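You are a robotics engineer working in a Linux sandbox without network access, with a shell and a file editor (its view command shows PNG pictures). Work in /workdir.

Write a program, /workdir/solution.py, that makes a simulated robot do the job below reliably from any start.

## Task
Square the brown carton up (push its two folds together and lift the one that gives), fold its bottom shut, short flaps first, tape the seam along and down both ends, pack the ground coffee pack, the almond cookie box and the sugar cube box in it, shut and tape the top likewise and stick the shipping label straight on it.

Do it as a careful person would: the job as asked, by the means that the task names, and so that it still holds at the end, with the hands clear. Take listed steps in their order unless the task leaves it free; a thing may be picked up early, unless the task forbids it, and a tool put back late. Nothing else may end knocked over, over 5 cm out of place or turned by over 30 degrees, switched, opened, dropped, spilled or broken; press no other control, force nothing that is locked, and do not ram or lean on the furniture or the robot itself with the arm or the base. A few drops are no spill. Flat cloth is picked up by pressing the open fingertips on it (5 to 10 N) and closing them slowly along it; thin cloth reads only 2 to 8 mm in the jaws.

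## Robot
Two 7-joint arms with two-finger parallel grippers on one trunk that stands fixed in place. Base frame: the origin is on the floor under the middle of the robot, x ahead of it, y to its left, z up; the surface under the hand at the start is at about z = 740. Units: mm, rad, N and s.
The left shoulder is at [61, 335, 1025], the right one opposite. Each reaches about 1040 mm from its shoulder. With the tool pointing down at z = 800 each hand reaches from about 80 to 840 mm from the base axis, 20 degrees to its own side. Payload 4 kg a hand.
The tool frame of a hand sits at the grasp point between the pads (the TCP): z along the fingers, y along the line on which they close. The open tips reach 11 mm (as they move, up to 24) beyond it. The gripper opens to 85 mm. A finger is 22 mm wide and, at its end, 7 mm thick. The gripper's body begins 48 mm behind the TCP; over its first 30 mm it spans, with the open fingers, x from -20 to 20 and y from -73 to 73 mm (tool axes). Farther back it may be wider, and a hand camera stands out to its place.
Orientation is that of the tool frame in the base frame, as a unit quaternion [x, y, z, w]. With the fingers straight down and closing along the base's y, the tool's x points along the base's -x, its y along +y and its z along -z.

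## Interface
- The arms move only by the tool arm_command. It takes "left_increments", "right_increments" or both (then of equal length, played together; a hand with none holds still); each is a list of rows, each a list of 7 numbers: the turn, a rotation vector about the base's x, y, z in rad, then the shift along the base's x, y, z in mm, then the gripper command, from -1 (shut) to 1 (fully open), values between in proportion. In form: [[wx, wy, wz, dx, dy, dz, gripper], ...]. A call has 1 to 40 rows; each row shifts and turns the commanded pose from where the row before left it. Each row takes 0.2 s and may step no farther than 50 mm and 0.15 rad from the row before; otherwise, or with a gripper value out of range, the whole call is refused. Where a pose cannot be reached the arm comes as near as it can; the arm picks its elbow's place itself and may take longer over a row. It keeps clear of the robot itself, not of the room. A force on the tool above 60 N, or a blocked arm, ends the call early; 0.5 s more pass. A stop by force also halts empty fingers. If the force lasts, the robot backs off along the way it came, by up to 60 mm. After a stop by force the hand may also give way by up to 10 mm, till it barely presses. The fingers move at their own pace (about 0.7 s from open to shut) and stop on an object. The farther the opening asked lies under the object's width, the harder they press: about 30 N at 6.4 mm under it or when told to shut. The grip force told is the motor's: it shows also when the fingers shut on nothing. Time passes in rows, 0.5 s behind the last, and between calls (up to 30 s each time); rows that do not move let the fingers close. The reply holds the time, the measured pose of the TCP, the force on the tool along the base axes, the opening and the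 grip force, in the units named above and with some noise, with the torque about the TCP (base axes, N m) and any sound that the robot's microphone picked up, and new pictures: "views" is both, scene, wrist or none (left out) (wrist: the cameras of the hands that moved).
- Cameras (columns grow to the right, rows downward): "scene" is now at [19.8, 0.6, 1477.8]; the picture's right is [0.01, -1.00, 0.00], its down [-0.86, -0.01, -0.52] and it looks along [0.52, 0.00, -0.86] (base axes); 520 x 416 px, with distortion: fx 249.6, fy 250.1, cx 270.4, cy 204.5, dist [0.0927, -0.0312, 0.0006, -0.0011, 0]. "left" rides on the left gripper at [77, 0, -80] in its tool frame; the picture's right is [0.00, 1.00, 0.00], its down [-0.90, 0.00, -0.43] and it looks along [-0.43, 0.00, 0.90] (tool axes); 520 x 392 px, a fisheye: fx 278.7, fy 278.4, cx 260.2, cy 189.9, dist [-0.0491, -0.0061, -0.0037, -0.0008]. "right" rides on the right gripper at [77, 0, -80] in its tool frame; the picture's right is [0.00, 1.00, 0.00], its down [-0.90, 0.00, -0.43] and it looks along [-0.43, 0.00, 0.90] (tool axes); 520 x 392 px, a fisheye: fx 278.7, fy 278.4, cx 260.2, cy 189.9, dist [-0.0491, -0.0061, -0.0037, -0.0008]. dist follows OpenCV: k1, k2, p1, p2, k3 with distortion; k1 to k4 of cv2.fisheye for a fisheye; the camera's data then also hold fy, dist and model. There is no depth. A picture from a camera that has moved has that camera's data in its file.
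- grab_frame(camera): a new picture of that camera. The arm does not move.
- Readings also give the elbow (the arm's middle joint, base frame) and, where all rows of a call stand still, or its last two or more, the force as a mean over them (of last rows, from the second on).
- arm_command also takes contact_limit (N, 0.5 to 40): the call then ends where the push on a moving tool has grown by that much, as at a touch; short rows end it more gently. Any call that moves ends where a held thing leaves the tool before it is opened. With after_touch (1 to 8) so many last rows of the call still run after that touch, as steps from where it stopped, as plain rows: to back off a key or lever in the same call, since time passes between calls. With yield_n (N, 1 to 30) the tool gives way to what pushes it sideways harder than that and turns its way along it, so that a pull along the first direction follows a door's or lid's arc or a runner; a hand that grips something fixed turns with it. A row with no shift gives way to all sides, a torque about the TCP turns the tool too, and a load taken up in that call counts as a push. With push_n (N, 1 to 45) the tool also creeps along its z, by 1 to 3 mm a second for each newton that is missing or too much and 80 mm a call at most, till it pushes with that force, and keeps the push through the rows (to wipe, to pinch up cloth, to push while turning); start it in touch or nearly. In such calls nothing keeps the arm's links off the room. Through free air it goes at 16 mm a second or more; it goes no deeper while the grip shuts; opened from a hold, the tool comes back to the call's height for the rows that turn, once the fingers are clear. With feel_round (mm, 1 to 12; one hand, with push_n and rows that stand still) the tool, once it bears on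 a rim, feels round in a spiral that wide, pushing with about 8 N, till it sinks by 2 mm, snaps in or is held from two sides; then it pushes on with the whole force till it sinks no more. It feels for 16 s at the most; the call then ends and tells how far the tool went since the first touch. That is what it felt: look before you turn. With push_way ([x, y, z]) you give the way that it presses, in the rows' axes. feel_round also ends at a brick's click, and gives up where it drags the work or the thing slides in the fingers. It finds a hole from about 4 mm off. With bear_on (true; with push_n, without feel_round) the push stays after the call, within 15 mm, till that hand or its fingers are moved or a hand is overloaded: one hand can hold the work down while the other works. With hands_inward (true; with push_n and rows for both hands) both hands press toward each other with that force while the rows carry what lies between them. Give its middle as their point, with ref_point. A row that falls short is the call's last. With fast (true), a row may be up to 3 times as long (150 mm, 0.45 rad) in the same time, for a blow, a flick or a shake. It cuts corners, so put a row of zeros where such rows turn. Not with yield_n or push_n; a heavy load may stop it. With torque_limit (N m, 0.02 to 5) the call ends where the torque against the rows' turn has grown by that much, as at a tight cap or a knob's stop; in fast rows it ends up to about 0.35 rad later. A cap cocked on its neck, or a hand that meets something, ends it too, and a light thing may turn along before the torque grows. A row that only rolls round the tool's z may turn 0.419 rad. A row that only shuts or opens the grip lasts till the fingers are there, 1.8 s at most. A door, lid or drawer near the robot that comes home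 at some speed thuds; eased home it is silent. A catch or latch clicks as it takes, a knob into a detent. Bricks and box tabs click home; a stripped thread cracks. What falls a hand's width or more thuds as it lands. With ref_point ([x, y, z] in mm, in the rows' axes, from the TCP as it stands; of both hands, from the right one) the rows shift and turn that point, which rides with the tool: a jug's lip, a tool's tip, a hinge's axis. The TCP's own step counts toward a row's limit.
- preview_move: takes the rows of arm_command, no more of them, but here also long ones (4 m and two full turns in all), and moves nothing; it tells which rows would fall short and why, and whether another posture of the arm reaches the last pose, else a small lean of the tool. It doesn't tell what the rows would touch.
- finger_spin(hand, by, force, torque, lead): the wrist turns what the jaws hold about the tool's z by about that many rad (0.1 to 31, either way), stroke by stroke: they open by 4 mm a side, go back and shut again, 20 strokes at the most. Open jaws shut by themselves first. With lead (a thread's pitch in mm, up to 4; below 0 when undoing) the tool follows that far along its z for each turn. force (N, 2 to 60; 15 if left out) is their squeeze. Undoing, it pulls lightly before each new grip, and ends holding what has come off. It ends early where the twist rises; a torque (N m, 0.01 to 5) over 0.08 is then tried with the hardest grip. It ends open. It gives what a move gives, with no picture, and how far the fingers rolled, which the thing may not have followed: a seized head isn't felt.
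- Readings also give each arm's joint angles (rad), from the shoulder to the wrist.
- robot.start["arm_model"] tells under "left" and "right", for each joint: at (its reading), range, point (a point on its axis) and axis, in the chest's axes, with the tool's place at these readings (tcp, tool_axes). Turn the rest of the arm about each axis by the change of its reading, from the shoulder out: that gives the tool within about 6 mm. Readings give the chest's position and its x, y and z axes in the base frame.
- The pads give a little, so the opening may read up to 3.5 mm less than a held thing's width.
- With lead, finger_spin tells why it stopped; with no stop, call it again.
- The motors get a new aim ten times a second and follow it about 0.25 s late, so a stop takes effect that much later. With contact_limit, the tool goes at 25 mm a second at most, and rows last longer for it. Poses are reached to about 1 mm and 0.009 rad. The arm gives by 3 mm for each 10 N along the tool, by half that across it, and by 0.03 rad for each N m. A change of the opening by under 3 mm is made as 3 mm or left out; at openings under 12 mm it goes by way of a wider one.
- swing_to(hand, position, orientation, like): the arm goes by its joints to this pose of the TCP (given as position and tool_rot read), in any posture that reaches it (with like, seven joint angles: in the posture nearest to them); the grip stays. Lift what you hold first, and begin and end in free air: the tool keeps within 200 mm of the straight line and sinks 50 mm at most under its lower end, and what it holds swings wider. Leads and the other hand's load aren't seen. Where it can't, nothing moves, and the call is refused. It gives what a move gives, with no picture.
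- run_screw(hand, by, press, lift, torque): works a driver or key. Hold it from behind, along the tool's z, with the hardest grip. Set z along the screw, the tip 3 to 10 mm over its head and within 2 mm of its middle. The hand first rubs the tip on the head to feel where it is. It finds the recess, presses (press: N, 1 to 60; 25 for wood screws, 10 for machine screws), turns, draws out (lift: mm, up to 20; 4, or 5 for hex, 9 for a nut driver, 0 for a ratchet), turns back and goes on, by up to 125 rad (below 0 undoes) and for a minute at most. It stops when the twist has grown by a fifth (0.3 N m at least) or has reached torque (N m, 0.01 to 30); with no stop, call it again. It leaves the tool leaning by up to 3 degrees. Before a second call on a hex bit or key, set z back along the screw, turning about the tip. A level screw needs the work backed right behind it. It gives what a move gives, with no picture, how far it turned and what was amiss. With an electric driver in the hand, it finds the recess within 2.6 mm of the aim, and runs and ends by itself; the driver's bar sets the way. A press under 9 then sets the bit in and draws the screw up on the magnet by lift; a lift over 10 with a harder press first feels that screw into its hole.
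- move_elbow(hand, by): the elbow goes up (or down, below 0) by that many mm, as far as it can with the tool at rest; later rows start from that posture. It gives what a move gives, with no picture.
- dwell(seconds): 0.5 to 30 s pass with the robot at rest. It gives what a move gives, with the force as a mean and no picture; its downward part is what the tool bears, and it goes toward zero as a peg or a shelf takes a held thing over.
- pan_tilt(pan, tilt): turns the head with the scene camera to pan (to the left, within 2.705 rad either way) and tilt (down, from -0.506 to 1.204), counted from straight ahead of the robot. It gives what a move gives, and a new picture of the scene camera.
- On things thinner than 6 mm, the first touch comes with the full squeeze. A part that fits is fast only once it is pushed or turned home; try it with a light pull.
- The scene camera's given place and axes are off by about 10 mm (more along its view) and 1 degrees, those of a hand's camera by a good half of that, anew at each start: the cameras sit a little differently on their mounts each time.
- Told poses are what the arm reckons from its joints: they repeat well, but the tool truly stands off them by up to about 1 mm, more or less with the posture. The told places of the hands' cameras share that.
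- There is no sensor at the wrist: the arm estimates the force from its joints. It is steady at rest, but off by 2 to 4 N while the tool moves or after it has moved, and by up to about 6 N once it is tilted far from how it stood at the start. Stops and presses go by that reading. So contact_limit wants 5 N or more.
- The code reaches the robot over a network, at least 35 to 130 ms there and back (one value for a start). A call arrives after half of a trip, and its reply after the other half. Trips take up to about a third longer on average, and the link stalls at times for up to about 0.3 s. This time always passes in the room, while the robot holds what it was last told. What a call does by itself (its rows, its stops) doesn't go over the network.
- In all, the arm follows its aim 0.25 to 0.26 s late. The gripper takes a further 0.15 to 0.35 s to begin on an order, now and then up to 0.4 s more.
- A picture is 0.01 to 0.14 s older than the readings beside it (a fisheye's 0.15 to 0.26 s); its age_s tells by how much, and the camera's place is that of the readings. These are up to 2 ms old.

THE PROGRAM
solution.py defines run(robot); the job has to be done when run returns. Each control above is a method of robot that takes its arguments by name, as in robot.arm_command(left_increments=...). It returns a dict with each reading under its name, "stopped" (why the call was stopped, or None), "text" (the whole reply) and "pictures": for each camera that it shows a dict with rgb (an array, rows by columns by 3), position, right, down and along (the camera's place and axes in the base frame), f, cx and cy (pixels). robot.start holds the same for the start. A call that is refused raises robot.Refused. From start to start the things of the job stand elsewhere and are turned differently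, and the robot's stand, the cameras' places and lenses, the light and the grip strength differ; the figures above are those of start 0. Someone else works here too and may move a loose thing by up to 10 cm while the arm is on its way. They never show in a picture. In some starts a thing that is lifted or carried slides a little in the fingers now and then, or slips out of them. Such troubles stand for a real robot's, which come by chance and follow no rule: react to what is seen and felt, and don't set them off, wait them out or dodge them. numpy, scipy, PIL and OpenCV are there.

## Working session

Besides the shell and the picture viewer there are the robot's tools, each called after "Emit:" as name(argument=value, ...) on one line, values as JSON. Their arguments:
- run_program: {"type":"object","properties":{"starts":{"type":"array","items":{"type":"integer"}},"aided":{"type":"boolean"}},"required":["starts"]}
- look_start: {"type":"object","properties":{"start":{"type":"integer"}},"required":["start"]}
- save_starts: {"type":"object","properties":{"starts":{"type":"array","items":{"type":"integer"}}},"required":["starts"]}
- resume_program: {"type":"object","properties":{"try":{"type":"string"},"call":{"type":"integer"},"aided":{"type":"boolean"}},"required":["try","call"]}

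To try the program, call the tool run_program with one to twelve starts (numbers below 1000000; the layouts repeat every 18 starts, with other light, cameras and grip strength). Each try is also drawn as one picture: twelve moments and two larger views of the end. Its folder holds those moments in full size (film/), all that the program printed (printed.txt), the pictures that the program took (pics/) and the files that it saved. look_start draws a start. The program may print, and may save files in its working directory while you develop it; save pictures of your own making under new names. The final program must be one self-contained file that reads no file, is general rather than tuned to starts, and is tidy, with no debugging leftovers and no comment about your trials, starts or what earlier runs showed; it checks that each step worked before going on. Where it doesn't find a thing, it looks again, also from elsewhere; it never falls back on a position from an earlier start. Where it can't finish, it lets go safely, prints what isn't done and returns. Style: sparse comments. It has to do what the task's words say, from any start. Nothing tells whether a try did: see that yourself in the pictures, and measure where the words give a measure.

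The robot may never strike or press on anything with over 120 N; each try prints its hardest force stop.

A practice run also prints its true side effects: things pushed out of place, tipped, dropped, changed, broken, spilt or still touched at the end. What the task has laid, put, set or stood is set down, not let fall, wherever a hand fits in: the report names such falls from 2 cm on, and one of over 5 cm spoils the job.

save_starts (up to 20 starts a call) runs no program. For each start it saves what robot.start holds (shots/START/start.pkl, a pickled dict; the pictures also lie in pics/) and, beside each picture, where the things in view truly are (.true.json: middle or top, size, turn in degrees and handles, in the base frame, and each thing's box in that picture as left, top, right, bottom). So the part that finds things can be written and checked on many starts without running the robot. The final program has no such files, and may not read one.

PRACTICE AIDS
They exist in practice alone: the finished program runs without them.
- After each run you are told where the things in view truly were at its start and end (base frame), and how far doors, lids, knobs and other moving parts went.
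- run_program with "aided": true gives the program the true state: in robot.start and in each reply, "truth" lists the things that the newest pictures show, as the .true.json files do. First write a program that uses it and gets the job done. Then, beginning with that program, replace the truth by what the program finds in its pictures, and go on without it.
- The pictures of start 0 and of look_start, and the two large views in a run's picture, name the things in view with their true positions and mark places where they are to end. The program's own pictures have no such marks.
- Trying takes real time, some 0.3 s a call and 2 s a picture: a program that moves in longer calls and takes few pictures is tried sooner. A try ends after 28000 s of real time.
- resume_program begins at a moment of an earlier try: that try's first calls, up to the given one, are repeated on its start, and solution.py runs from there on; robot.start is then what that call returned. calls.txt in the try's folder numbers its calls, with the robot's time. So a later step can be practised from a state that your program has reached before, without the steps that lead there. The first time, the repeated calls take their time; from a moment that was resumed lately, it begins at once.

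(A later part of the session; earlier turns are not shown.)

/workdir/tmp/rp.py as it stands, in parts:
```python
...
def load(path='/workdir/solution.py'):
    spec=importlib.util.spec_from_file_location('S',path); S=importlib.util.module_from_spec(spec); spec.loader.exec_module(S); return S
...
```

View /workdir/runs/080_start354/film.png

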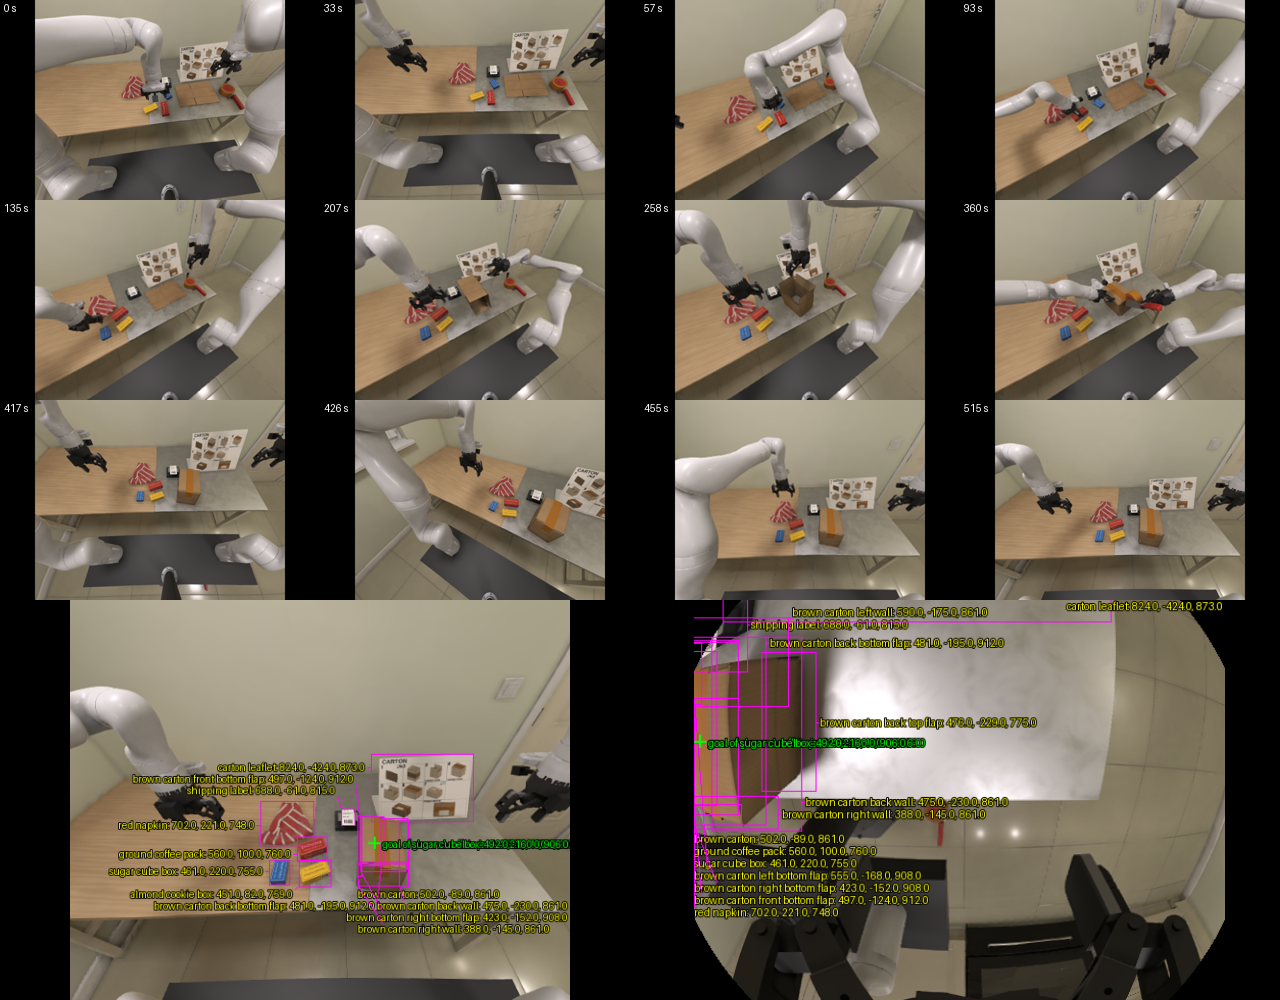

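View /workdir/runs/080_start360/film.png

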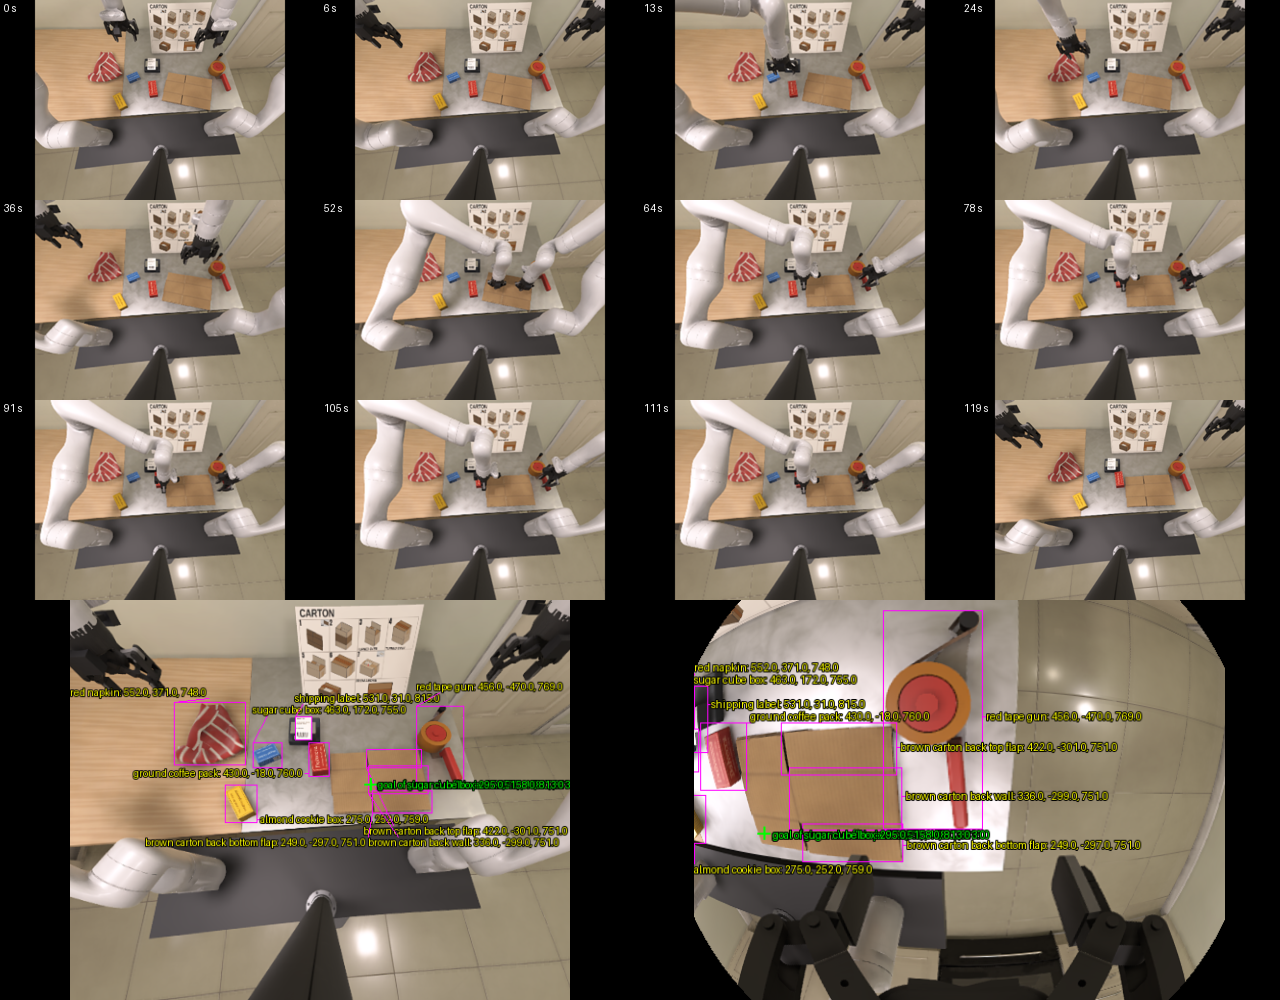

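```bash
cd /workdir; sed -n 120,200p runs/080_start354/calls.txt | awk '{printf "%s:%s:%s  ", $1,$2,substr($4,1,1)}'; echo; ls runs/080_start354/pics/*.png | xargs -n1 basename | tr '\n' ' '; echo; awk '{printf "%s:%s:%s  ", $1,$2,substr($4,1,1)}' runs/080_start360/calls.txt; echo; ls runs/080_start360/pics/*.png | xargs -n1 basename | tr '\n' ' '; sed -n 1,164p src/60_plan.py
```

```text
120:262.1:a  121:263.1:a  122:268.1:a  123:270.8:a  124:270.8:g  125:273.0:a  126:274.7:a  127:278.3:a  128:281.0:a  129:285.6:a  130:286.5:a  131:290.5:a  132:290.5:g  133:293.0:a  134:296.9:a  135:299.1:a  136:301.4:a  137:302.7:a  138:302.8:g  139:305.9:a  140:306.0:g  141:308.3:a  142:310.8:a  143:313.6:a  144:315.5:a  145:315.6:g  146:319.4:a  147:321.9:a  148:322.0:g  149:324.2:a  150:325.4:a  151:326.5:a  152:327.6:a  153:330.4:a  154:333.5:a  155:334.5:a  156:335.2:a  157:336.9:a  158:339.7:a  159:341.4:a  160:341.5:g  161:350.5:a  162:351.4:a  163:354.6:a  164:355.9:a  165:357.1:a  166:359.6:a  167:361.8:a  168:363.3:a  169:364.3:a  170:366.6:a  171:367.9:a  172:370.7:a  173:370.7:g  174:375.1:a  175:376.6:a  176:376.6:g  177:379.4:a  178:380.9:p  179:381.0:g  180:385.7:a  181:385.8:g  182:387.7:a  183:392.3:a  184:394.3:s  185:395.4:a  186:396.8:a  187:399.5:a  188:401.8:a  189:407.8:a  190:409.7:a  191:413.6:a  192:413.7:g  193:416.4:a  194:417.4:p  195:417.5:g  196:421.4:p  197:421.5:g  198:425.8:p  199:425.8:g  200:429.7:p  
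000_left.png 000_right.png 000_scene.png 007_left.png 008_right.png 009_scene.png 012_left.png 014_left.png 017_left.png 019_scene.png 020_scene.png 021_scene.png 022_scene.png 024_left.png 028_right.png 030_right.png 033_right.png 036_right.png 042_right.png 049_left.png 057_left.png 063_left.png 067_right.png 073_right.png 077_left.png 085_left.png 091_left.png 093_left.png 094_right.png 100_left.png 101_right.png 104_left.png 105_right.png 120_right.png 141_right.png 148_right.png 153_right.png 163_right.png 169_left.png 172_right.png 177_right.png 180_right.png 194_right.png 208_right.png 211_right.png 214_scene.png 215_scene.png 217_right.png 229_right.png 231_scene.png 232_scene.png 233_scene.png 234_scene.png 235_scene.png 236_scene.png 237_scene.png 238_scene.png 240_left.png 242_left.png 244_left.png 246_left.png 248_left.png 250_left.png 252_left.png 255_left.png 258_right.png 260_right.png 262_right.png 264_right.png 266_right.png 268_right.png 275_right.png 276_right.png 278_right.png 284_left.png 
1:5.4:a  2:5.4:g  3:5.7:g  4:6.0:g  5:12.9:a  6:13.0:g  7:16.4:a  8:16.4:g  9:18.4:a  10:22.8:s  11:24.2:a  12:24.2:g  13:27.1:a  14:27.2:g  15:30.5:a  16:32.1:a  17:32.1:g  18:34.1:a  19:36.1:a  20:38.1:s  21:39.0:a  22:39.1:g  23:45.8:a  24:45.9:g  25:46.0:g  26:50.1:a  27:51.6:a  28:53.8:a  29:55.2:a  30:55.2:g  31:55.4:g  32:64.1:a  33:64.2:g  34:64.2:g  35:68.4:a  36:70.8:a  37:71.7:a  38:74.5:a  39:74.5:g  40:74.6:g  41:78.4:a  42:80.7:a  43:81.7:a  44:84.4:a  45:84.5:g  46:84.6:g  47:88.8:a  48:90.9:a  49:92.0:a  50:94.9:a  51:95.0:g  52:95.0:g  53:99.1:a  54:101.4:a  55:102.3:a  56:105.1:a  57:105.2:g  58:105.3:g  59:109.0:a  60:111.3:a  61:112.3:a  62:114.0:a  63:115.6:a  64:119.1:a  
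000_left.png 000_right.png 000_scene.png 003_left.png 004_right.png 005_scene.png 008_left.png 010_left.png 016_left.png 018_left.png 022_right.png 028_right.png 031_left.png 032_right.png 038_left.png 039_right.png 042_left.png 043_right.png 049_left.png 050_right.png 057_left.png 058_right.png 064_left.png 065_right.png 072_left.png 073_right.png 

def first_easy(arms, ranked, paths, enough=0.2, tries=14):
    """The first of the ranked (cost, place) whose paths the arms manage well, else the best of them."""
    top, choice = -9.0, None
    for _, place in ranked[:tries]:
        ease = 9.0
        for h, path in paths(place):
            ease = min(ease, arms[h].best(path)[0], (STRETCH - max(norm(wrist(h, pose)) for pose in path)) / 100)
            if ease <= top:
                break
        dbg("   try %.0f %.0f %.0f cost %.0f ease %.2f" % (*place.c[:2], place.yaw, _, ease))
        if ease > top:
            top, choice = ease, place
        if ease > enough:
            break
    if choice is None:
        raise Trouble("there is no room to work in")
    return choice


def spaced(ranked):
    """The ranked places without those that lie close to a better one."""
    out = []
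    for cost, place in sorted(ranked, key=lambda r: r[0]):
        if all(norm(place.c - p.c) + 4 * abs(place.yaw - p.yaw) > 28 for _, p in out):
            out.append((cost, place))
        if len(out) == 60:
            break
    return out


def squaring_place(arms, places):
    """Where the flat carton has to lie so that both hands fit at its folds."""
    flat = places["flat carton"]
    room, depth = Room({k: v for k, v in places.items() if k != "flat carton"}), ground(places)
    zero = Place(0, 0, 0)
    poses = [lifter_pose(zero, 0, 207), blocker_pose(zero, 17, 7), *opening_paths(zero)["right"][6:20:3]]
    hands = zero.local(np.vstack([hand_points(p) for p in poses]))
    hands = hands[hands[:, 2] < 90]
    rim, walls = np.vstack([outline(-100, 241, -121, 121, 5), filled(-60, 200, -80, 80, 5, 45)]), block(-60, 200, -45, 45, 0, 0)
    centre = flat.at(70, 0)
    options = [flat] + [Place(centre[0] + dx, centre[1] + dy, yaw).moved(-70, 0)
                        for dx in range(-240, 181, 20) for dy in range(-90, 91, 10) for yaw in range(-120, -59, 6)]
    ranked = []
    for group in (options[i:i + 200] for i in range(0, len(options), 200)):
        fingers, edges = (room.gap(np.array([o.put(points) for o in group])) for points in (hands, rim))
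        inside = depth(np.array([o.put(walls) for o in group])).min(-1)
        for o, f, e, d in zip(group, fingers, edges, inside):
            cost = 4 * max(0, 14 - f) + 20 * max(0, 4 - f) + 3 * max(0, -d) + 0.05 * abs(wrap(o.yaw + 88))**1.7 + 0.3 * max(0, 380 - o.at(70, 0)[0])
            cost += 0.8 * max(0, norm((o.at(140 - SHOVE, 0) - (61, 335, TABLE))) - 700)
            if o is not flat:
                cost += 15 + 5 * max(0, 10 - e) + 0.08 * norm(o.at(70, 0) - centre) + 0.1 * abs(wrap(o.yaw - flat.yaw))
            ranked.append((cost, o))
    least = min(4, room.gap(flat.put(rim))) - 6
    ranked = spaced((cost + 6 * max(0, least - room.gap(np.vstack([slide_place(flat, o, k).put(rim) for k in np.linspace(0, 1, 9)]))), o)
                    for cost, o in sorted(ranked, key=lambda r: r[0])[:250])

    def paths(o):
        tube = o.moved(170 - SHOVE, 0, 90)
        yield "left", opening_paths(o)["left"][::8]
        yield "right", opening_paths(o)["right"][2::8] + [bending_pose(o, 100, 30), bending_pose(o, 129)]
        for h in HANDS:
            yield h, [clamp_pose(h, tube, z, 90, gap, *STAND_HOLD) for z, gap in ((200, 45), (104, 45), (104, -6), (210, -6))]
    return first_easy(arms, ranked, paths)


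def slide_place(flat, goal, k):
    return flat.moved(70, 0).toward(goal.moved(70, 0), k).moved(-70, 0)


def working_place(arms, places, depth, rim):
    """Where the carton has to stand: clear of the things, its seam in the direction that suits the arm with the gun, and so far
    away that the gun's handle passes the shoulder."""
    room, zero = Room(places), Place(0, 0, 0)
    poses = [clamp_pose(h, zero, z, roll, gap, *hold) for h in HANDS for gap in (0, 30)
             for z, roll, hold in ((121, 180, STAND_HOLD), (121, 180, FLIP_HOLD), (55, 0, FLIP_HOLD))]
    hands = zero.local(np.vstack([hand_points(p) for p in poses]))
    hands = hands[hands[:, 2] < 110]
    gun = np.vstack([drum(112, 0, 32, rim - 60, rim - 30, 8), drum(150, 0, 32, rim - 60, rim - 30, 8), drum(200, 0, 30, rim + 20, rim + 90, 8)])
    body = filled(-104, 104, -74, 74, 5)
    ranked = []
    for x, y in itertools.product(range(420, 611, 10), range(-330, -89, 10)):
        yaw = math.degrees(math.atan2(y + 345, x - 60)) - (x - 495) * 0.065
        o = Place(x, y, yaw)
        near = min(room.gap(o.put(hands)), room.gap(o.put(gun)))
        cost = 2 * max(0, 45 - room.gap(o.put(body))) + 3 * max(0, 15 - near) + 20 * max(0, 3 - min(near, room.gap(o.put(body)) - 8))
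        cost += 0.3 * max(0, 110 - room.gap(o.put(body))) * (rim == RIM_UP)
        cost += 4 * max(0, 85 - depth(o.c)) + 0.15 * math.hypot(x - 485, y + 205) + 0.5 * max(0, math.hypot(x - 61, y - 335) - 715)
        handle = norm((o.at(-343, 0) - SHOULDER["right"])[:2])
        cost += 3 * max(0, 100 - handle) + 30 * max(0, 88 - handle)
        ranked.append((cost, o))

    def paths(o):
        for droop in (0, 36):
            yield "right", Gun(GUN_GRIP - X * droop * 0.4, droop).course(o, rim + 4, FAR_LEAN)
        yield "left", [*long_flaps(o, rim)["left"].approach(SPLAY if rim == RIM_UP else 30), span_pose(o, rim)]
    return first_easy(arms, spaced(ranked), paths, 0.15)


def labelling_place(arms, places, box):
    """Where the carton has to stand so that the left hand can hold the label level over it."""
    room = Room(places)
    ranked = [(0, box)]
    for dx, dy, yaw in itertools.product((0, 25, 50, 75), (0, -25, -50, -75), (5, 15, 25)):
        o = Place(box.c[0] + dx, box.c[1] + dy, yaw)
        hands = np.vstack([hand_points(clamp_pose(h, o, 55, 0, gap, *FLIP_HOLD)) for h in HANDS for gap in (0, 30)])
        if room.gap(hands) > 8 and room.gap(o.put(filled(-104, 104, -74, 74, 5))) > 20:
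            ranked.append((math.hypot(o.c[0] - 480, o.c[1] + 210) + abs(yaw - 15), o))
    return first_easy(arms, spaced(ranked), lambda o: [("left", label_path(places["label"], o))], 0.12)


def grasping(arms, room, place, size, then=()):
    """The hand, and the thing's place turned to suit it, for taking one of the goods and lifting it; None if it lies badly."""
    if room.gap(place.put(np.vstack([footprint(size, z) for z in (72, 110, 150, 175)]))) < 8:
        return None
    options = []
    for h, turned in itertools.product(HANDS, (place, place.moved(0, 0, 180))):
        path = [grasp_pose(turned, size, z) for z in (200, 130, 65, 0)]
        away = [norm(wrist(h, pose)) for pose in (path[0], *then)]
        if away[0] < 728 and room.gap(np.vstack([hand_points(p) for p in path])) > 6:
            options.append((5 * max(max(away), 690) + abs(roll_of(h, path[0][1]) + 50 * SIDE[h]) + 100 * (h == "right"), h, turned, path))
    return next(((h, turned) for _, h, turned, path in sorted(options, key=lambda o: o[0]) if arms[h].best(path)[0] > 0.08), None)


def dragging(arms, room, depth, place, size):
    """The hand, its axes and the shift with which one of the goods can be dragged to where it can be taken, or None."""
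    body = footprint(size)
    least = min(8, room.gap(place.put(body)) - 1)
    leans = [0 * X] + [way * slope for slope in (0.45, 0.8) for way in (X, -X, Y, -Y)]
    for length, heading in itertools.product((30, 50, 70, 90, 115, 150), (180, 150, 210, 120, 240, 90, 270, 60, 300, 30, 330, 0)):
        d = vec(cosd(heading), sind(heading), 0) * length
        goal = Place(*(place.c + d)[:2], place.yaw)
        if depth(goal.c) < min(depth(place.c), 10) or min(room.gap(place.put(body) + d * k) for k in (0.25, 0.5, 0.75, 1)) < least:
            continue
        if not grasping(arms, room, goal, size) or not grasping(arms, room, Place(*(goal.c - unit(d) * 12)[:2], place.yaw), size):
            continue
        options = []
        for h, roll, lean in itertools.product(HANDS, (0, -45, 45, -90, 90), leans):
            R = within_reach(h, place.at(0, 0, 130), tool(-Z + lean, rolled(h, roll)[:, 0]))
            path = [drag_pose(R, p, size, z) for p, z in ((place, 180), (place, 110), (place, 55), (place, 0), (goal, 0), (goal, 110), (goal, 180))]
            gap = min(room.gap(np.vstack([hand_points(p) for p in path])), 20)
            if gap > 5:
                options.append((norm(place.c - SHOULDER[h]) / 10 + 35 * norm(lean) + abs(roll) / 10 - 2 * gap, h, R, path))
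        for _, h, R, path in sorted(options, key=lambda o: o[0])[:24]:
            if arms[h].best(path)[0] > 0.08:
                return h, R, d
    return None


def spare_place(arms, h, room, depth, cloth, size):
    """A free place on the bare table where that hand can set one of the goods down, well away from the carton, or None."""
    ranked, around = [], footprint(np.add(size, 40))
    for x, y, yaw in itertools.product(range(320, 661, 20), range(-40, 381, 20), (0, 35 * -SIDE[h], 70 * -SIDE[h])):
        o = Place(x, y, yaw)
        gap = room.gap(o.put(footprint(size)))
        if gap > 8 and max(depth(o.c - Y * left) for left in (0, 100, 200, 300)) > 15:
            cost = 3 * max(0, 45 - gap) + 600 * cloth(o.put(around)) + max(0, -depth(o.c))
            ranked.append((cost + 0.4 * max(0, 100 - y) + 0.1 * abs(x - 480), o))
    for _, o in spaced(ranked):
        path = [grasp_pose(o, size, z) for z in (200, 130, 65, 0)]
        if room.gap(np.vstack([hand_points(p) for p in path])) > 10 and arms[h].best(path)[0] > 0.08 and grasping(arms, room, o, size):
            return o
    return None
```

```bash
cd /workdir && R=runs/080_start360/pics; python3 mont.py 4 $R/031_left.png $R/032_right.png $R/038_left.png $R/039_right.png $R/042_left.png $R/043_right.png $R/049_left.png $R/050_right.png $R/064_left.png $R/065_right.png $R/072_left.png $R/073_right.png; for f in 031_left 032_right 038_left 039_right 042_left 043_right 049_left 050_right 072_left 073_right; do python3 -c "
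import json;d=json.load(open('$R/$f.json'));print('$f',d['position'],d['along'],d['right'])"; done; sed -n 1,60p src/50_paths.py
```

```text
031_left [430.7, -143.2, 953.7] [-0.4315, 0.0683, -0.8995] [-0.1411, -0.99, -0.0076]
032_right [405.8, -320.7, 955.1] [-0.4263, 0.0535, -0.903] [-0.1381, -0.9904, 0.0065]
038_left [404.5, -130.0, 954.9] [-0.4207, -0.0642, -0.9049] [0.1396, -0.9902, 0.0054]
039_right [431.7, -309.3, 954.3] [-0.4293, -0.0556, -0.9015] [0.1433, -0.9897, -0.0072]
042_left [340.9, -118.4, 929.4] [0.0028, 0.4288, -0.9034] [-0.9999, 0.0101, 0.0017]
043_right [339.1, -376.2, 948.9] [-0.0026, -0.1462, -0.9893] [1.0, -0.0086, -0.0013]
049_left [338.9, -117.9, 928.4] [0.003, 0.4306, -0.9025] [-0.9999, 0.0158, 0.0043]
050_right [336.3, -375.2, 950.2] [-0.002, -0.1462, -0.9893] [0.9999, -0.0149, 0.0002]
072_left [338.0, -117.7, 928.8] [0.0009, 0.4314, -0.9022] [-1.0, -0.0026, -0.0023]
073_right [337.3, -375.5, 950.7] [0.0028, -0.1465, -0.9892] [1.0, 0.0052, 0.002]


STAND_HOLD, FLIP_HOLD = ((52, 0), 35, 1), ((0, 18), 45, 2)
MIDDLE = {0: 55, 90: 104, 180: 121}
RIM_UP, RIM_DOWN, FLOOR, SHOVE, SPLAY = 106, 172, 8, 165, 60


def press_pose(h, flat, turn, z):
    """Shut fingertips over the flat carton, the two hands side by side on a line turned against its length."""
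    line = flat.moved(70, 0, turn)
    point = line.at(-90 * SIDE[h], 0, z)
    return touching(within_reach(h, point * (1, 1, 0) + Z * 860, tool(-Z, line.e2)), point, -Z, 0)


def lifter_axes(flat, angle):
    return rot(flat.e2, -np.interp(angle, (40, 85), (0, 20))) @ tool(-Z, flat.e1)


def lifter_pose(flat, angle, reach=193, back=0):
    """The left fingertips at the rim of the front wall, which stands at that angle on its hinge."""
    return tips_at(lifter_axes(flat, angle), flat.at(100 - back - reach * cosd(angle), 0, 3.2 + reach * sind(angle)), 50, 11)


def blocker_pose(flat, lean, gap, back=0):
    """The right fingertips behind the right fold; at the least lean their edge is level with its crease."""
    R = tool(-Z * cosd(lean) - flat.e1 * sind(lean), -flat.e1)
    return tips_at(R, flat.at(240 - back + gap, 0, 2.3 + 22 * sind(lean)), 50, 11)


def opening_paths(flat):
    """Both hands from the folds to where the front wall stands upright; the carton slides to the left meanwhile."""
    left, right = [], []
    for a in (0, 3, 6, 10, *range(15, 90, 5), 89):
        k = np.clip((a - 25) / 55, 0, 1)
        left.append(lifter_pose(flat, a, np.interp(a, (70, 89), (193, 195.5)), SHOVE * k))
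        right.append(blocker_pose(flat, 17 + 29 * k, -5 + 7 * k, SHOVE * k))
    for a, gap in ((94, 6), (99, 14), (103, 26), (105, 45)):
        left.append(lifter_pose(flat, a, 195.5 + (a - 89) * 0.3, SHOVE))
        right.append(blocker_pose(flat, 46, gap, SHOVE))
    right += [shifted(right[-1], flat.e1 * a + Z * z) for a, z in ((35, 30), (75, 130), (85, 225))]
    return {"left": left + left[-1:] * 3, "right": right}


def bending_pose(flat, angle, lift=0):
    """The right fingertips on the top wall of the tube, close to its left fold."""
    along = np.interp(angle, (105, 114, 122, 129), (121, 128, 128, 120)) - SHOVE - 200 * cosd(angle)
    return tips_at(tool(-Z - flat.e1 * 1.6, -flat.e1), flat.at(along, 0, 6.5 + lift + 200 * sind(angle)), 50, -11)


def clamp_pose(h, box, z, roll, gap, hold, most, firm):
    """A hand flat on a long wall. The carton's middle is z over the table; roll is 0 upright, 90 lying, 180 bottom up.
    hold is the hands' place across the carton and towards its top, most how steeply they come down on it when it stands."""
    inward, up, slope = -SIDE[h] * box.e2, Z * cosd(roll) + box.e1 * sind(roll), most * cosd(roll)
    grip = box.at(0, 0, z) + np.cross(up, box.e2) * hold[0] + up * hold[1]
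    edge = math.copysign(11, slope)
    gap *= max(firm, 1 + 3 * sind(slope)**2) if gap < 0 else 1
    return tips_at(tool(inward * cosd(slope) - up * sind(slope), up), grip + up * edge - inward * (74 + gap), 60, edge)


def standing_path(h, tube, roll, spot, gap):
```

View /workdir/tmp/m.png

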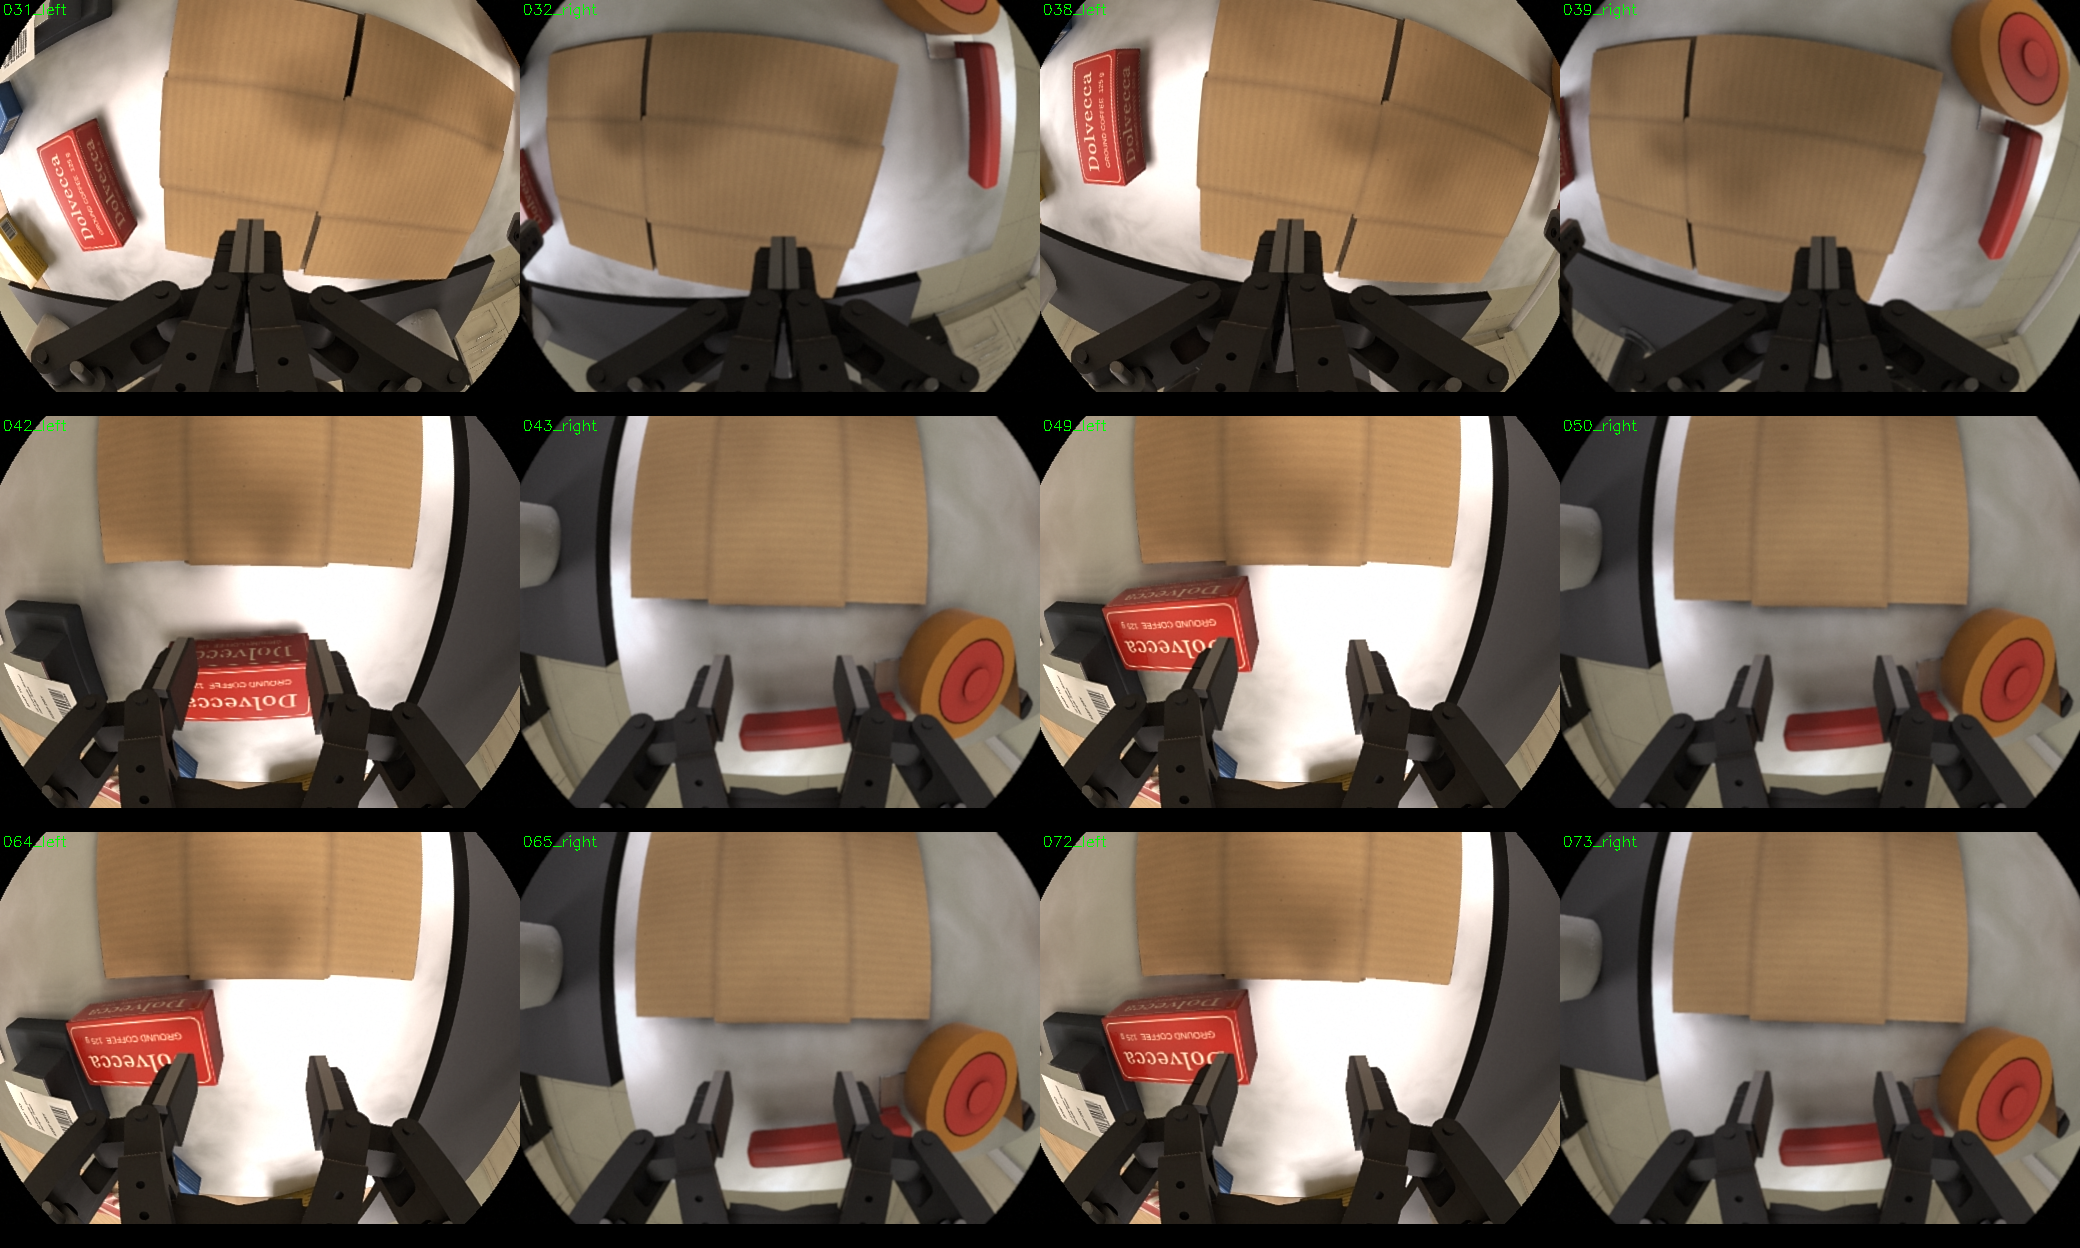

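```bash
cd /workdir && R=runs/080_start354/pics; ls runs/080_start354/film; python3 mont.py 3 $R/177_right.png $R/180_right.png $R/194_right.png $R/208_right.png $R/211_right.png $R/215_scene.png; for f in 177_right 180_right 194_right 208_right 211_right; do python3 -c "
import json;d=json.load(open('$R/$f.json'));print('$f',d['position'],d['along'],d['right'])"; done; cat src/44_eyes.py
```

```text
00_0s.png
01_33s.png
02_57s.png
03_93s.png
04_135s.png
05_207s.png
06_258s.png
07_360s.png
08_417s.png
09_426s.png
10_455s.png
11_515s.png
177_right [546.8, -606.1, 1001.0] [-0.4353, -0.0166, -0.9001] [0.0243, -0.9997, 0.0067]
180_right [646.4, -280.0, 1056.5] [-0.2245, 0.9514, -0.2108] [-0.9399, -0.2685, -0.211]
194_right [595.9, -293.0, 1112.0] [-0.2226, 0.9515, -0.2125] [-0.939, -0.2679, -0.2157]
208_right [546.9, -604.6, 1113.6] [-0.4409, 0.018, -0.8974] [0.0088, -0.9997, -0.0243]
211_right [588.1, -590.2, 1130.5] [-0.4297, -0.0015, -0.903] [-0.0006, -1.0, 0.002]


class Eyes:
    """Finds things in the cameras' pictures. Where a thing isn't seen, the answer is None."""

    def __init__(self, bot):
        self.bot = bot
        self.error, self.cast = {"scene": np.zeros(6)}, {}
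        self.samples = {h: [View(bot.last["pictures"][h])] for h in HANDS}
        self.overview, self.rough = None, {}

    def grab(self, cam):
        reply = self.bot.robot.grab_frame(camera=cam)
        dbg_truth(reply, dbg_tag(), cam, self.bot)
        return View(reply["pictures"][cam])

    def calibrate(self, h, view):
        """Learns from the first few pictures of the open hand how its camera sits and how it shows colours."""
        if len(self.samples[h]) < 5 and self.bot.width[h] > 84:
            self.samples[h].append(view)
            self.error[h] = mount_error(self.samples[h])
            self.cast[h] = colour_cast(self.samples[h])
            dbg("   mount", h, self.error[h], self.cast[h])

    def view(self, cam):
        view = self.grab(cam)
        if cam in HANDS:
            self.calibrate(cam, view)
        if cam not in self.cast:
            self.cast[cam] = colour_cast([view])
        return view.mounted(self.error[cam]).classify(self.cast[cam], self.bot.width.get(cam))

    def sightings(self, view, name):
        """Where on the table the head's camera seems to see a thing."""
        centre, reach = (vec(900, -200, 0), 350) if name == "leaflet" else (vec(720, -150, 0), 520)
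        return [place for agreement, place in locate([view], LOOKS[name], candidates(view, LOOKS[name], centre, reach, YAWS[name])) if agreement > 0.3]

    def survey(self):
        for h in HANDS:
            self.view(h)
        self.overview = self.view("scene")
        self.rough = {name: place for name in LOOKS if name in BULK for place in self.sightings(self.overview, name)[:1]}
        return dict(self.rough)

    def align(self, places):
        """Corrects the head's camera by the places that the hands' cameras found, and gives the leaflet's place as it then shows."""
        pairs = [(middle(n, self.rough[n]), middle(n, p)) for n, p in places.items() if n in self.rough and n != "leaflet"]
        rough, exact = np.moveaxis(vec(*pairs) + Z * 25, 1, 0)
        pixels = self.overview.project(rough)

        def misfit(error):
            return np.append((self.overview.mounted(error).project(exact) - pixels) / 0.7, error / (8, 8, 15, 1, 1, 1))
        self.error["scene"] = least_squares(misfit, np.zeros(6), loss="cauchy", f_scale=2).x
        dbg("   scene", self.error["scene"], "%.1f" % np.abs(misfit(self.error["scene"])[:-6]).max())
        return next(iter(self.sightings(self.overview.mounted(self.error["scene"]), "leaflet")), None)

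    def cloth(self, points):
        """The share of the points on the table at which the head's camera saw the red of the napkin."""
        return float((self.overview.mounted(self.error["scene"]).sample(points, self.overview.maps["red"]) > 0).mean())

    def search(self, name):
        """Yields the sightings of a thing as the head looks this way and that."""
        for pan, tilt in ((0, 1.03), (-0.5, 0.9), (0.5, 0.9), (0, 0.7)):
            self.bot.read(self.bot.robot.pan_tilt(pan=pan, tilt=tilt), HANDS)
            view = self.view("scene")
            yield from (place for side in sides(name) for place in self.sightings(view, side)[:2])

    def find(self, name, guess, cams):
        """The place of a thing that lies within a good hand's width of the guess."""
        views, fits = [self.view(cam) for cam in cams], []
        for side, least in zip(sides(name), (0.2 if name in GOODS else 0.45, 0.62)):
            agreement, place = locate(views, LOOKS[side], [guess, *(c for view in views for c in candidates(view, LOOKS[side], guess.c, 130, YAWS[side]))])[0]
            dbg_found(self.bot, side, place, agreement)
            if name in GOODS:
                place = place.moved(0, 0, 180 * round((guess.yaw - place.yaw) / 180))
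            place.upturned = side != name
            fits.append((agreement - least, place))
        margin, place = max(fits, key=lambda f: f[0])
        return place if margin > 0 else None

    def carton(self, cam, guess, looks, *free, least=0.45):
        """The carton's place; looks makes its parts from the free numbers, each given as (usual value, spread)."""
        view, (values, spreads) = self.view(cam), np.reshape(free, (-1, 2)).T

        def fit(g):
            return match([view], lambda x: placed(looks(*x[4:]), Place(*x[:3]), x[3]), (*g.c[:2], g.yaw, 0, *values), (8, 8, 4, 2, *spreads), 50)[:2]
        x, agreement = fit(guess)
        if agreement < max(least, 0.65):
            others = map(fit, candidates(view, looks(*values), guess.c, 120, guess.yaw + np.arange(-30, 31, 10)))
            x, agreement = max([(x, agreement + 0.05), *others], key=lambda f: f[1])
        dbg_carton(self.bot, guess, x, agreement)
        return Place(*x[:3]) if agreement > least else None

    def fallen(self, guess, shut):
        """The place of the carton, its bottom shut or not, after a slip, and whether it lies on a short wall."""
        view, fits = self.view("right"), []
        for lying in (True, False):
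            parts = fallen_looks(lying, shut)
            fits.append((*locate([view], parts, candidates(view, parts, guess.c, 160, guess.yaw + np.arange(-50, 51, 10)))[0], lying))
        dbg("   fallen", [("%.2f %.0f %.0f %.0f" % (a, *p.c[:2], p.yaw), lying) for a, p, lying in fits])
        agreement, place, lying = max(fits, key=lambda f: f[0])
        dbg_carton(self.bot, guess, (*place.c[:2], place.yaw), agreement)
        return (place, lying) if agreement > 0.65 else None

    def slip(self, h, name):
        """How far one of the goods has slid lengthwise in the hand (tool axes), and how much lower it hangs."""
        view, size = self.view(h), GOODS[name]
        p, R, _ = grasp_pose(Place(0, 0, 0), size)
        centre = Z * size[2] / 2

        def shape(x):
            moved = [(kind, weight, (points - centre) @ rot(Y, x[3]).T + x[:3] + centre + Z * TABLE) for kind, weight, points in LOOKS[name][1:]]
            return [(kind, weight, view.tcp + (points - p) @ R @ view.tool.T) for kind, weight, points in moved]
        x, agreement, _ = match([view], shape, (0, 0, 0, 0), (8, 1, 3, 5))
        dbg_held(self.bot, h, name, x, agreement)
        return (x[0] * R[0], max(0, size[0] / 2 * abs(sind(x[3])) - x[2])) if agreement > 0.3 else None

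    def packed(self, h, name, box):
        """Tells whether the colour of one of the goods shows inside the carton."""
        view = self.view(h)
        area = (view.sample(box.put(filled(-95, 95, -65, 65, 55, 4)), view.maps[COLOUR[name]]) > 0).mean() * 190 * 130
        dbg("   packed %s %.0f" % (name, area))
        return area > 1200

    def taped(self, box, top):
        """Tells whether tape, which has more colour than the card, lies all along the seam under the right hand's camera."""
        view = self.view("right")
        u, w, _ = view.hues()
        on, *beside = (view.sample(box.put(np.linspace((-90, b, top), (90, b, top), 19)), u + w) for b in (0, -45, 45))
        dbg("   taped", np.percentile(on - np.mean(beside, 0), (0, 20, 50)))
        return np.percentile(on - np.mean(beside, 0), 20) > 0.12

    def label(self, guess, z):
        """The place of the label, which is about z over the table, under the right hand's camera."""
        agreement, place = locate([self.view("right")], label_looks(z), [guess])[0]
        dbg_found(self.bot, "label", place, agreement)
        return place if agreement > 0.5 and norm(place.c - guess.c) < 45 else None

    def gun(self):
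        gun, sharpness = gun_in_hand(self.view("right"))
        dbg_gun(self.bot, gun, sharpness)
        return gun if sharpness > 0.55 else None
```

View /workdir/tmp/m.png

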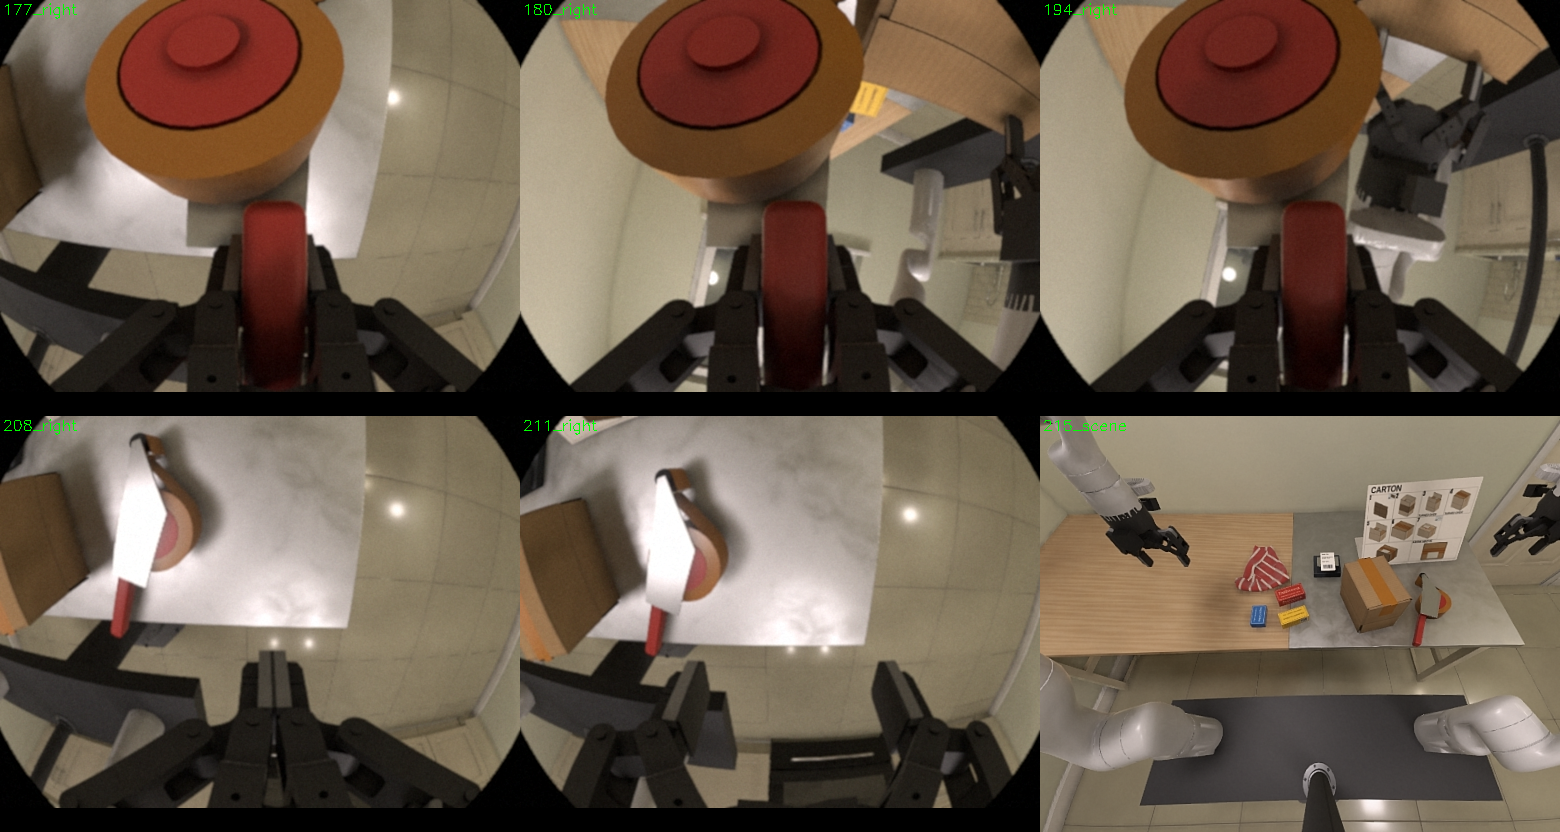

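```bash
cd /workdir && R=runs/080_start354/pics; python3 mont.py 3 $R/217_right.png $R/229_right.png $R/231_scene.png runs/080_start354/film/08_417s.png $R/214_scene.png $R/275_right.png; for f in 217_right 229_right; do python3 -c "
import json;d=json.load(open('$R/$f.json'));print('$f',d['position'],d['along'],d['right'])"; done; sed -n '/^def handle_pose/,/^def label/p' src/50_paths.py; ls $R | grep -v png | grep -v json
```

```text
217_right [554.7, -399.0, 1130.5] [-0.4306, 0.0059, -0.9026] [-0.0014, -1.0, -0.0059]
229_right [551.3, -396.7, 1130.6] [-0.4326, -0.0035, -0.9016] [0.0015, -1.0, 0.0032]
def handle_pose(gun, along, z, turn):
    """The right hand, rolled by turn, on the line of the gun's handle."""
    pose = gun.at(along, -17, 30 + z), rot(Z, turn) @ gun.R @ FORWARD, 18
    return reaching("right", pose, sorted(range(-30, 51, 2), key=abs), 262, 712)


def hanging_path(gun, along, turn, hang):
    """The hand on the gun's handle, from where the gun lies flat till its nose, which stays, is that steeply below."""
    return [handle_pose(gun, 154 - (154 - along) * cosd(a), (154 - along) * sind(a), turn) for a in np.linspace(0, hang, 8)]


def ferrying_path(gun, goal, turn):
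    """The ways up and down on which the gun is carried high over the carton; its nose may hang."""
    def way(place):
        return hanging_path(place, -60, turn, 52) + [handle_pose(place, 22, z, turn) for z in (240, 310, 380)]
    return way(gun), way(goal)[::-1]


def somersault_path(gun, goal):
    """The ways up and down on which the gun, held at its handle's end, hangs, is swung past the plumb line and lands on its other side."""
    def top(along, pitch):
        return goal.at(along, -17, 345), rot(goal.e2, -pitch) @ goal.R @ FORWARD, 18
    down = [(p, rot(goal.e2, -50 * k / 7) @ goal.R @ FORWARD, 18) for k, (p, _, _) in enumerate(hanging_path(goal, -128, 0, 75))]
    return hanging_path(gun, -128, 180, 70) + [top(-100, -20)], [top(-30, 50), top(90, 50), *down[::-1]]


def label_poses(label, goal, top):
```

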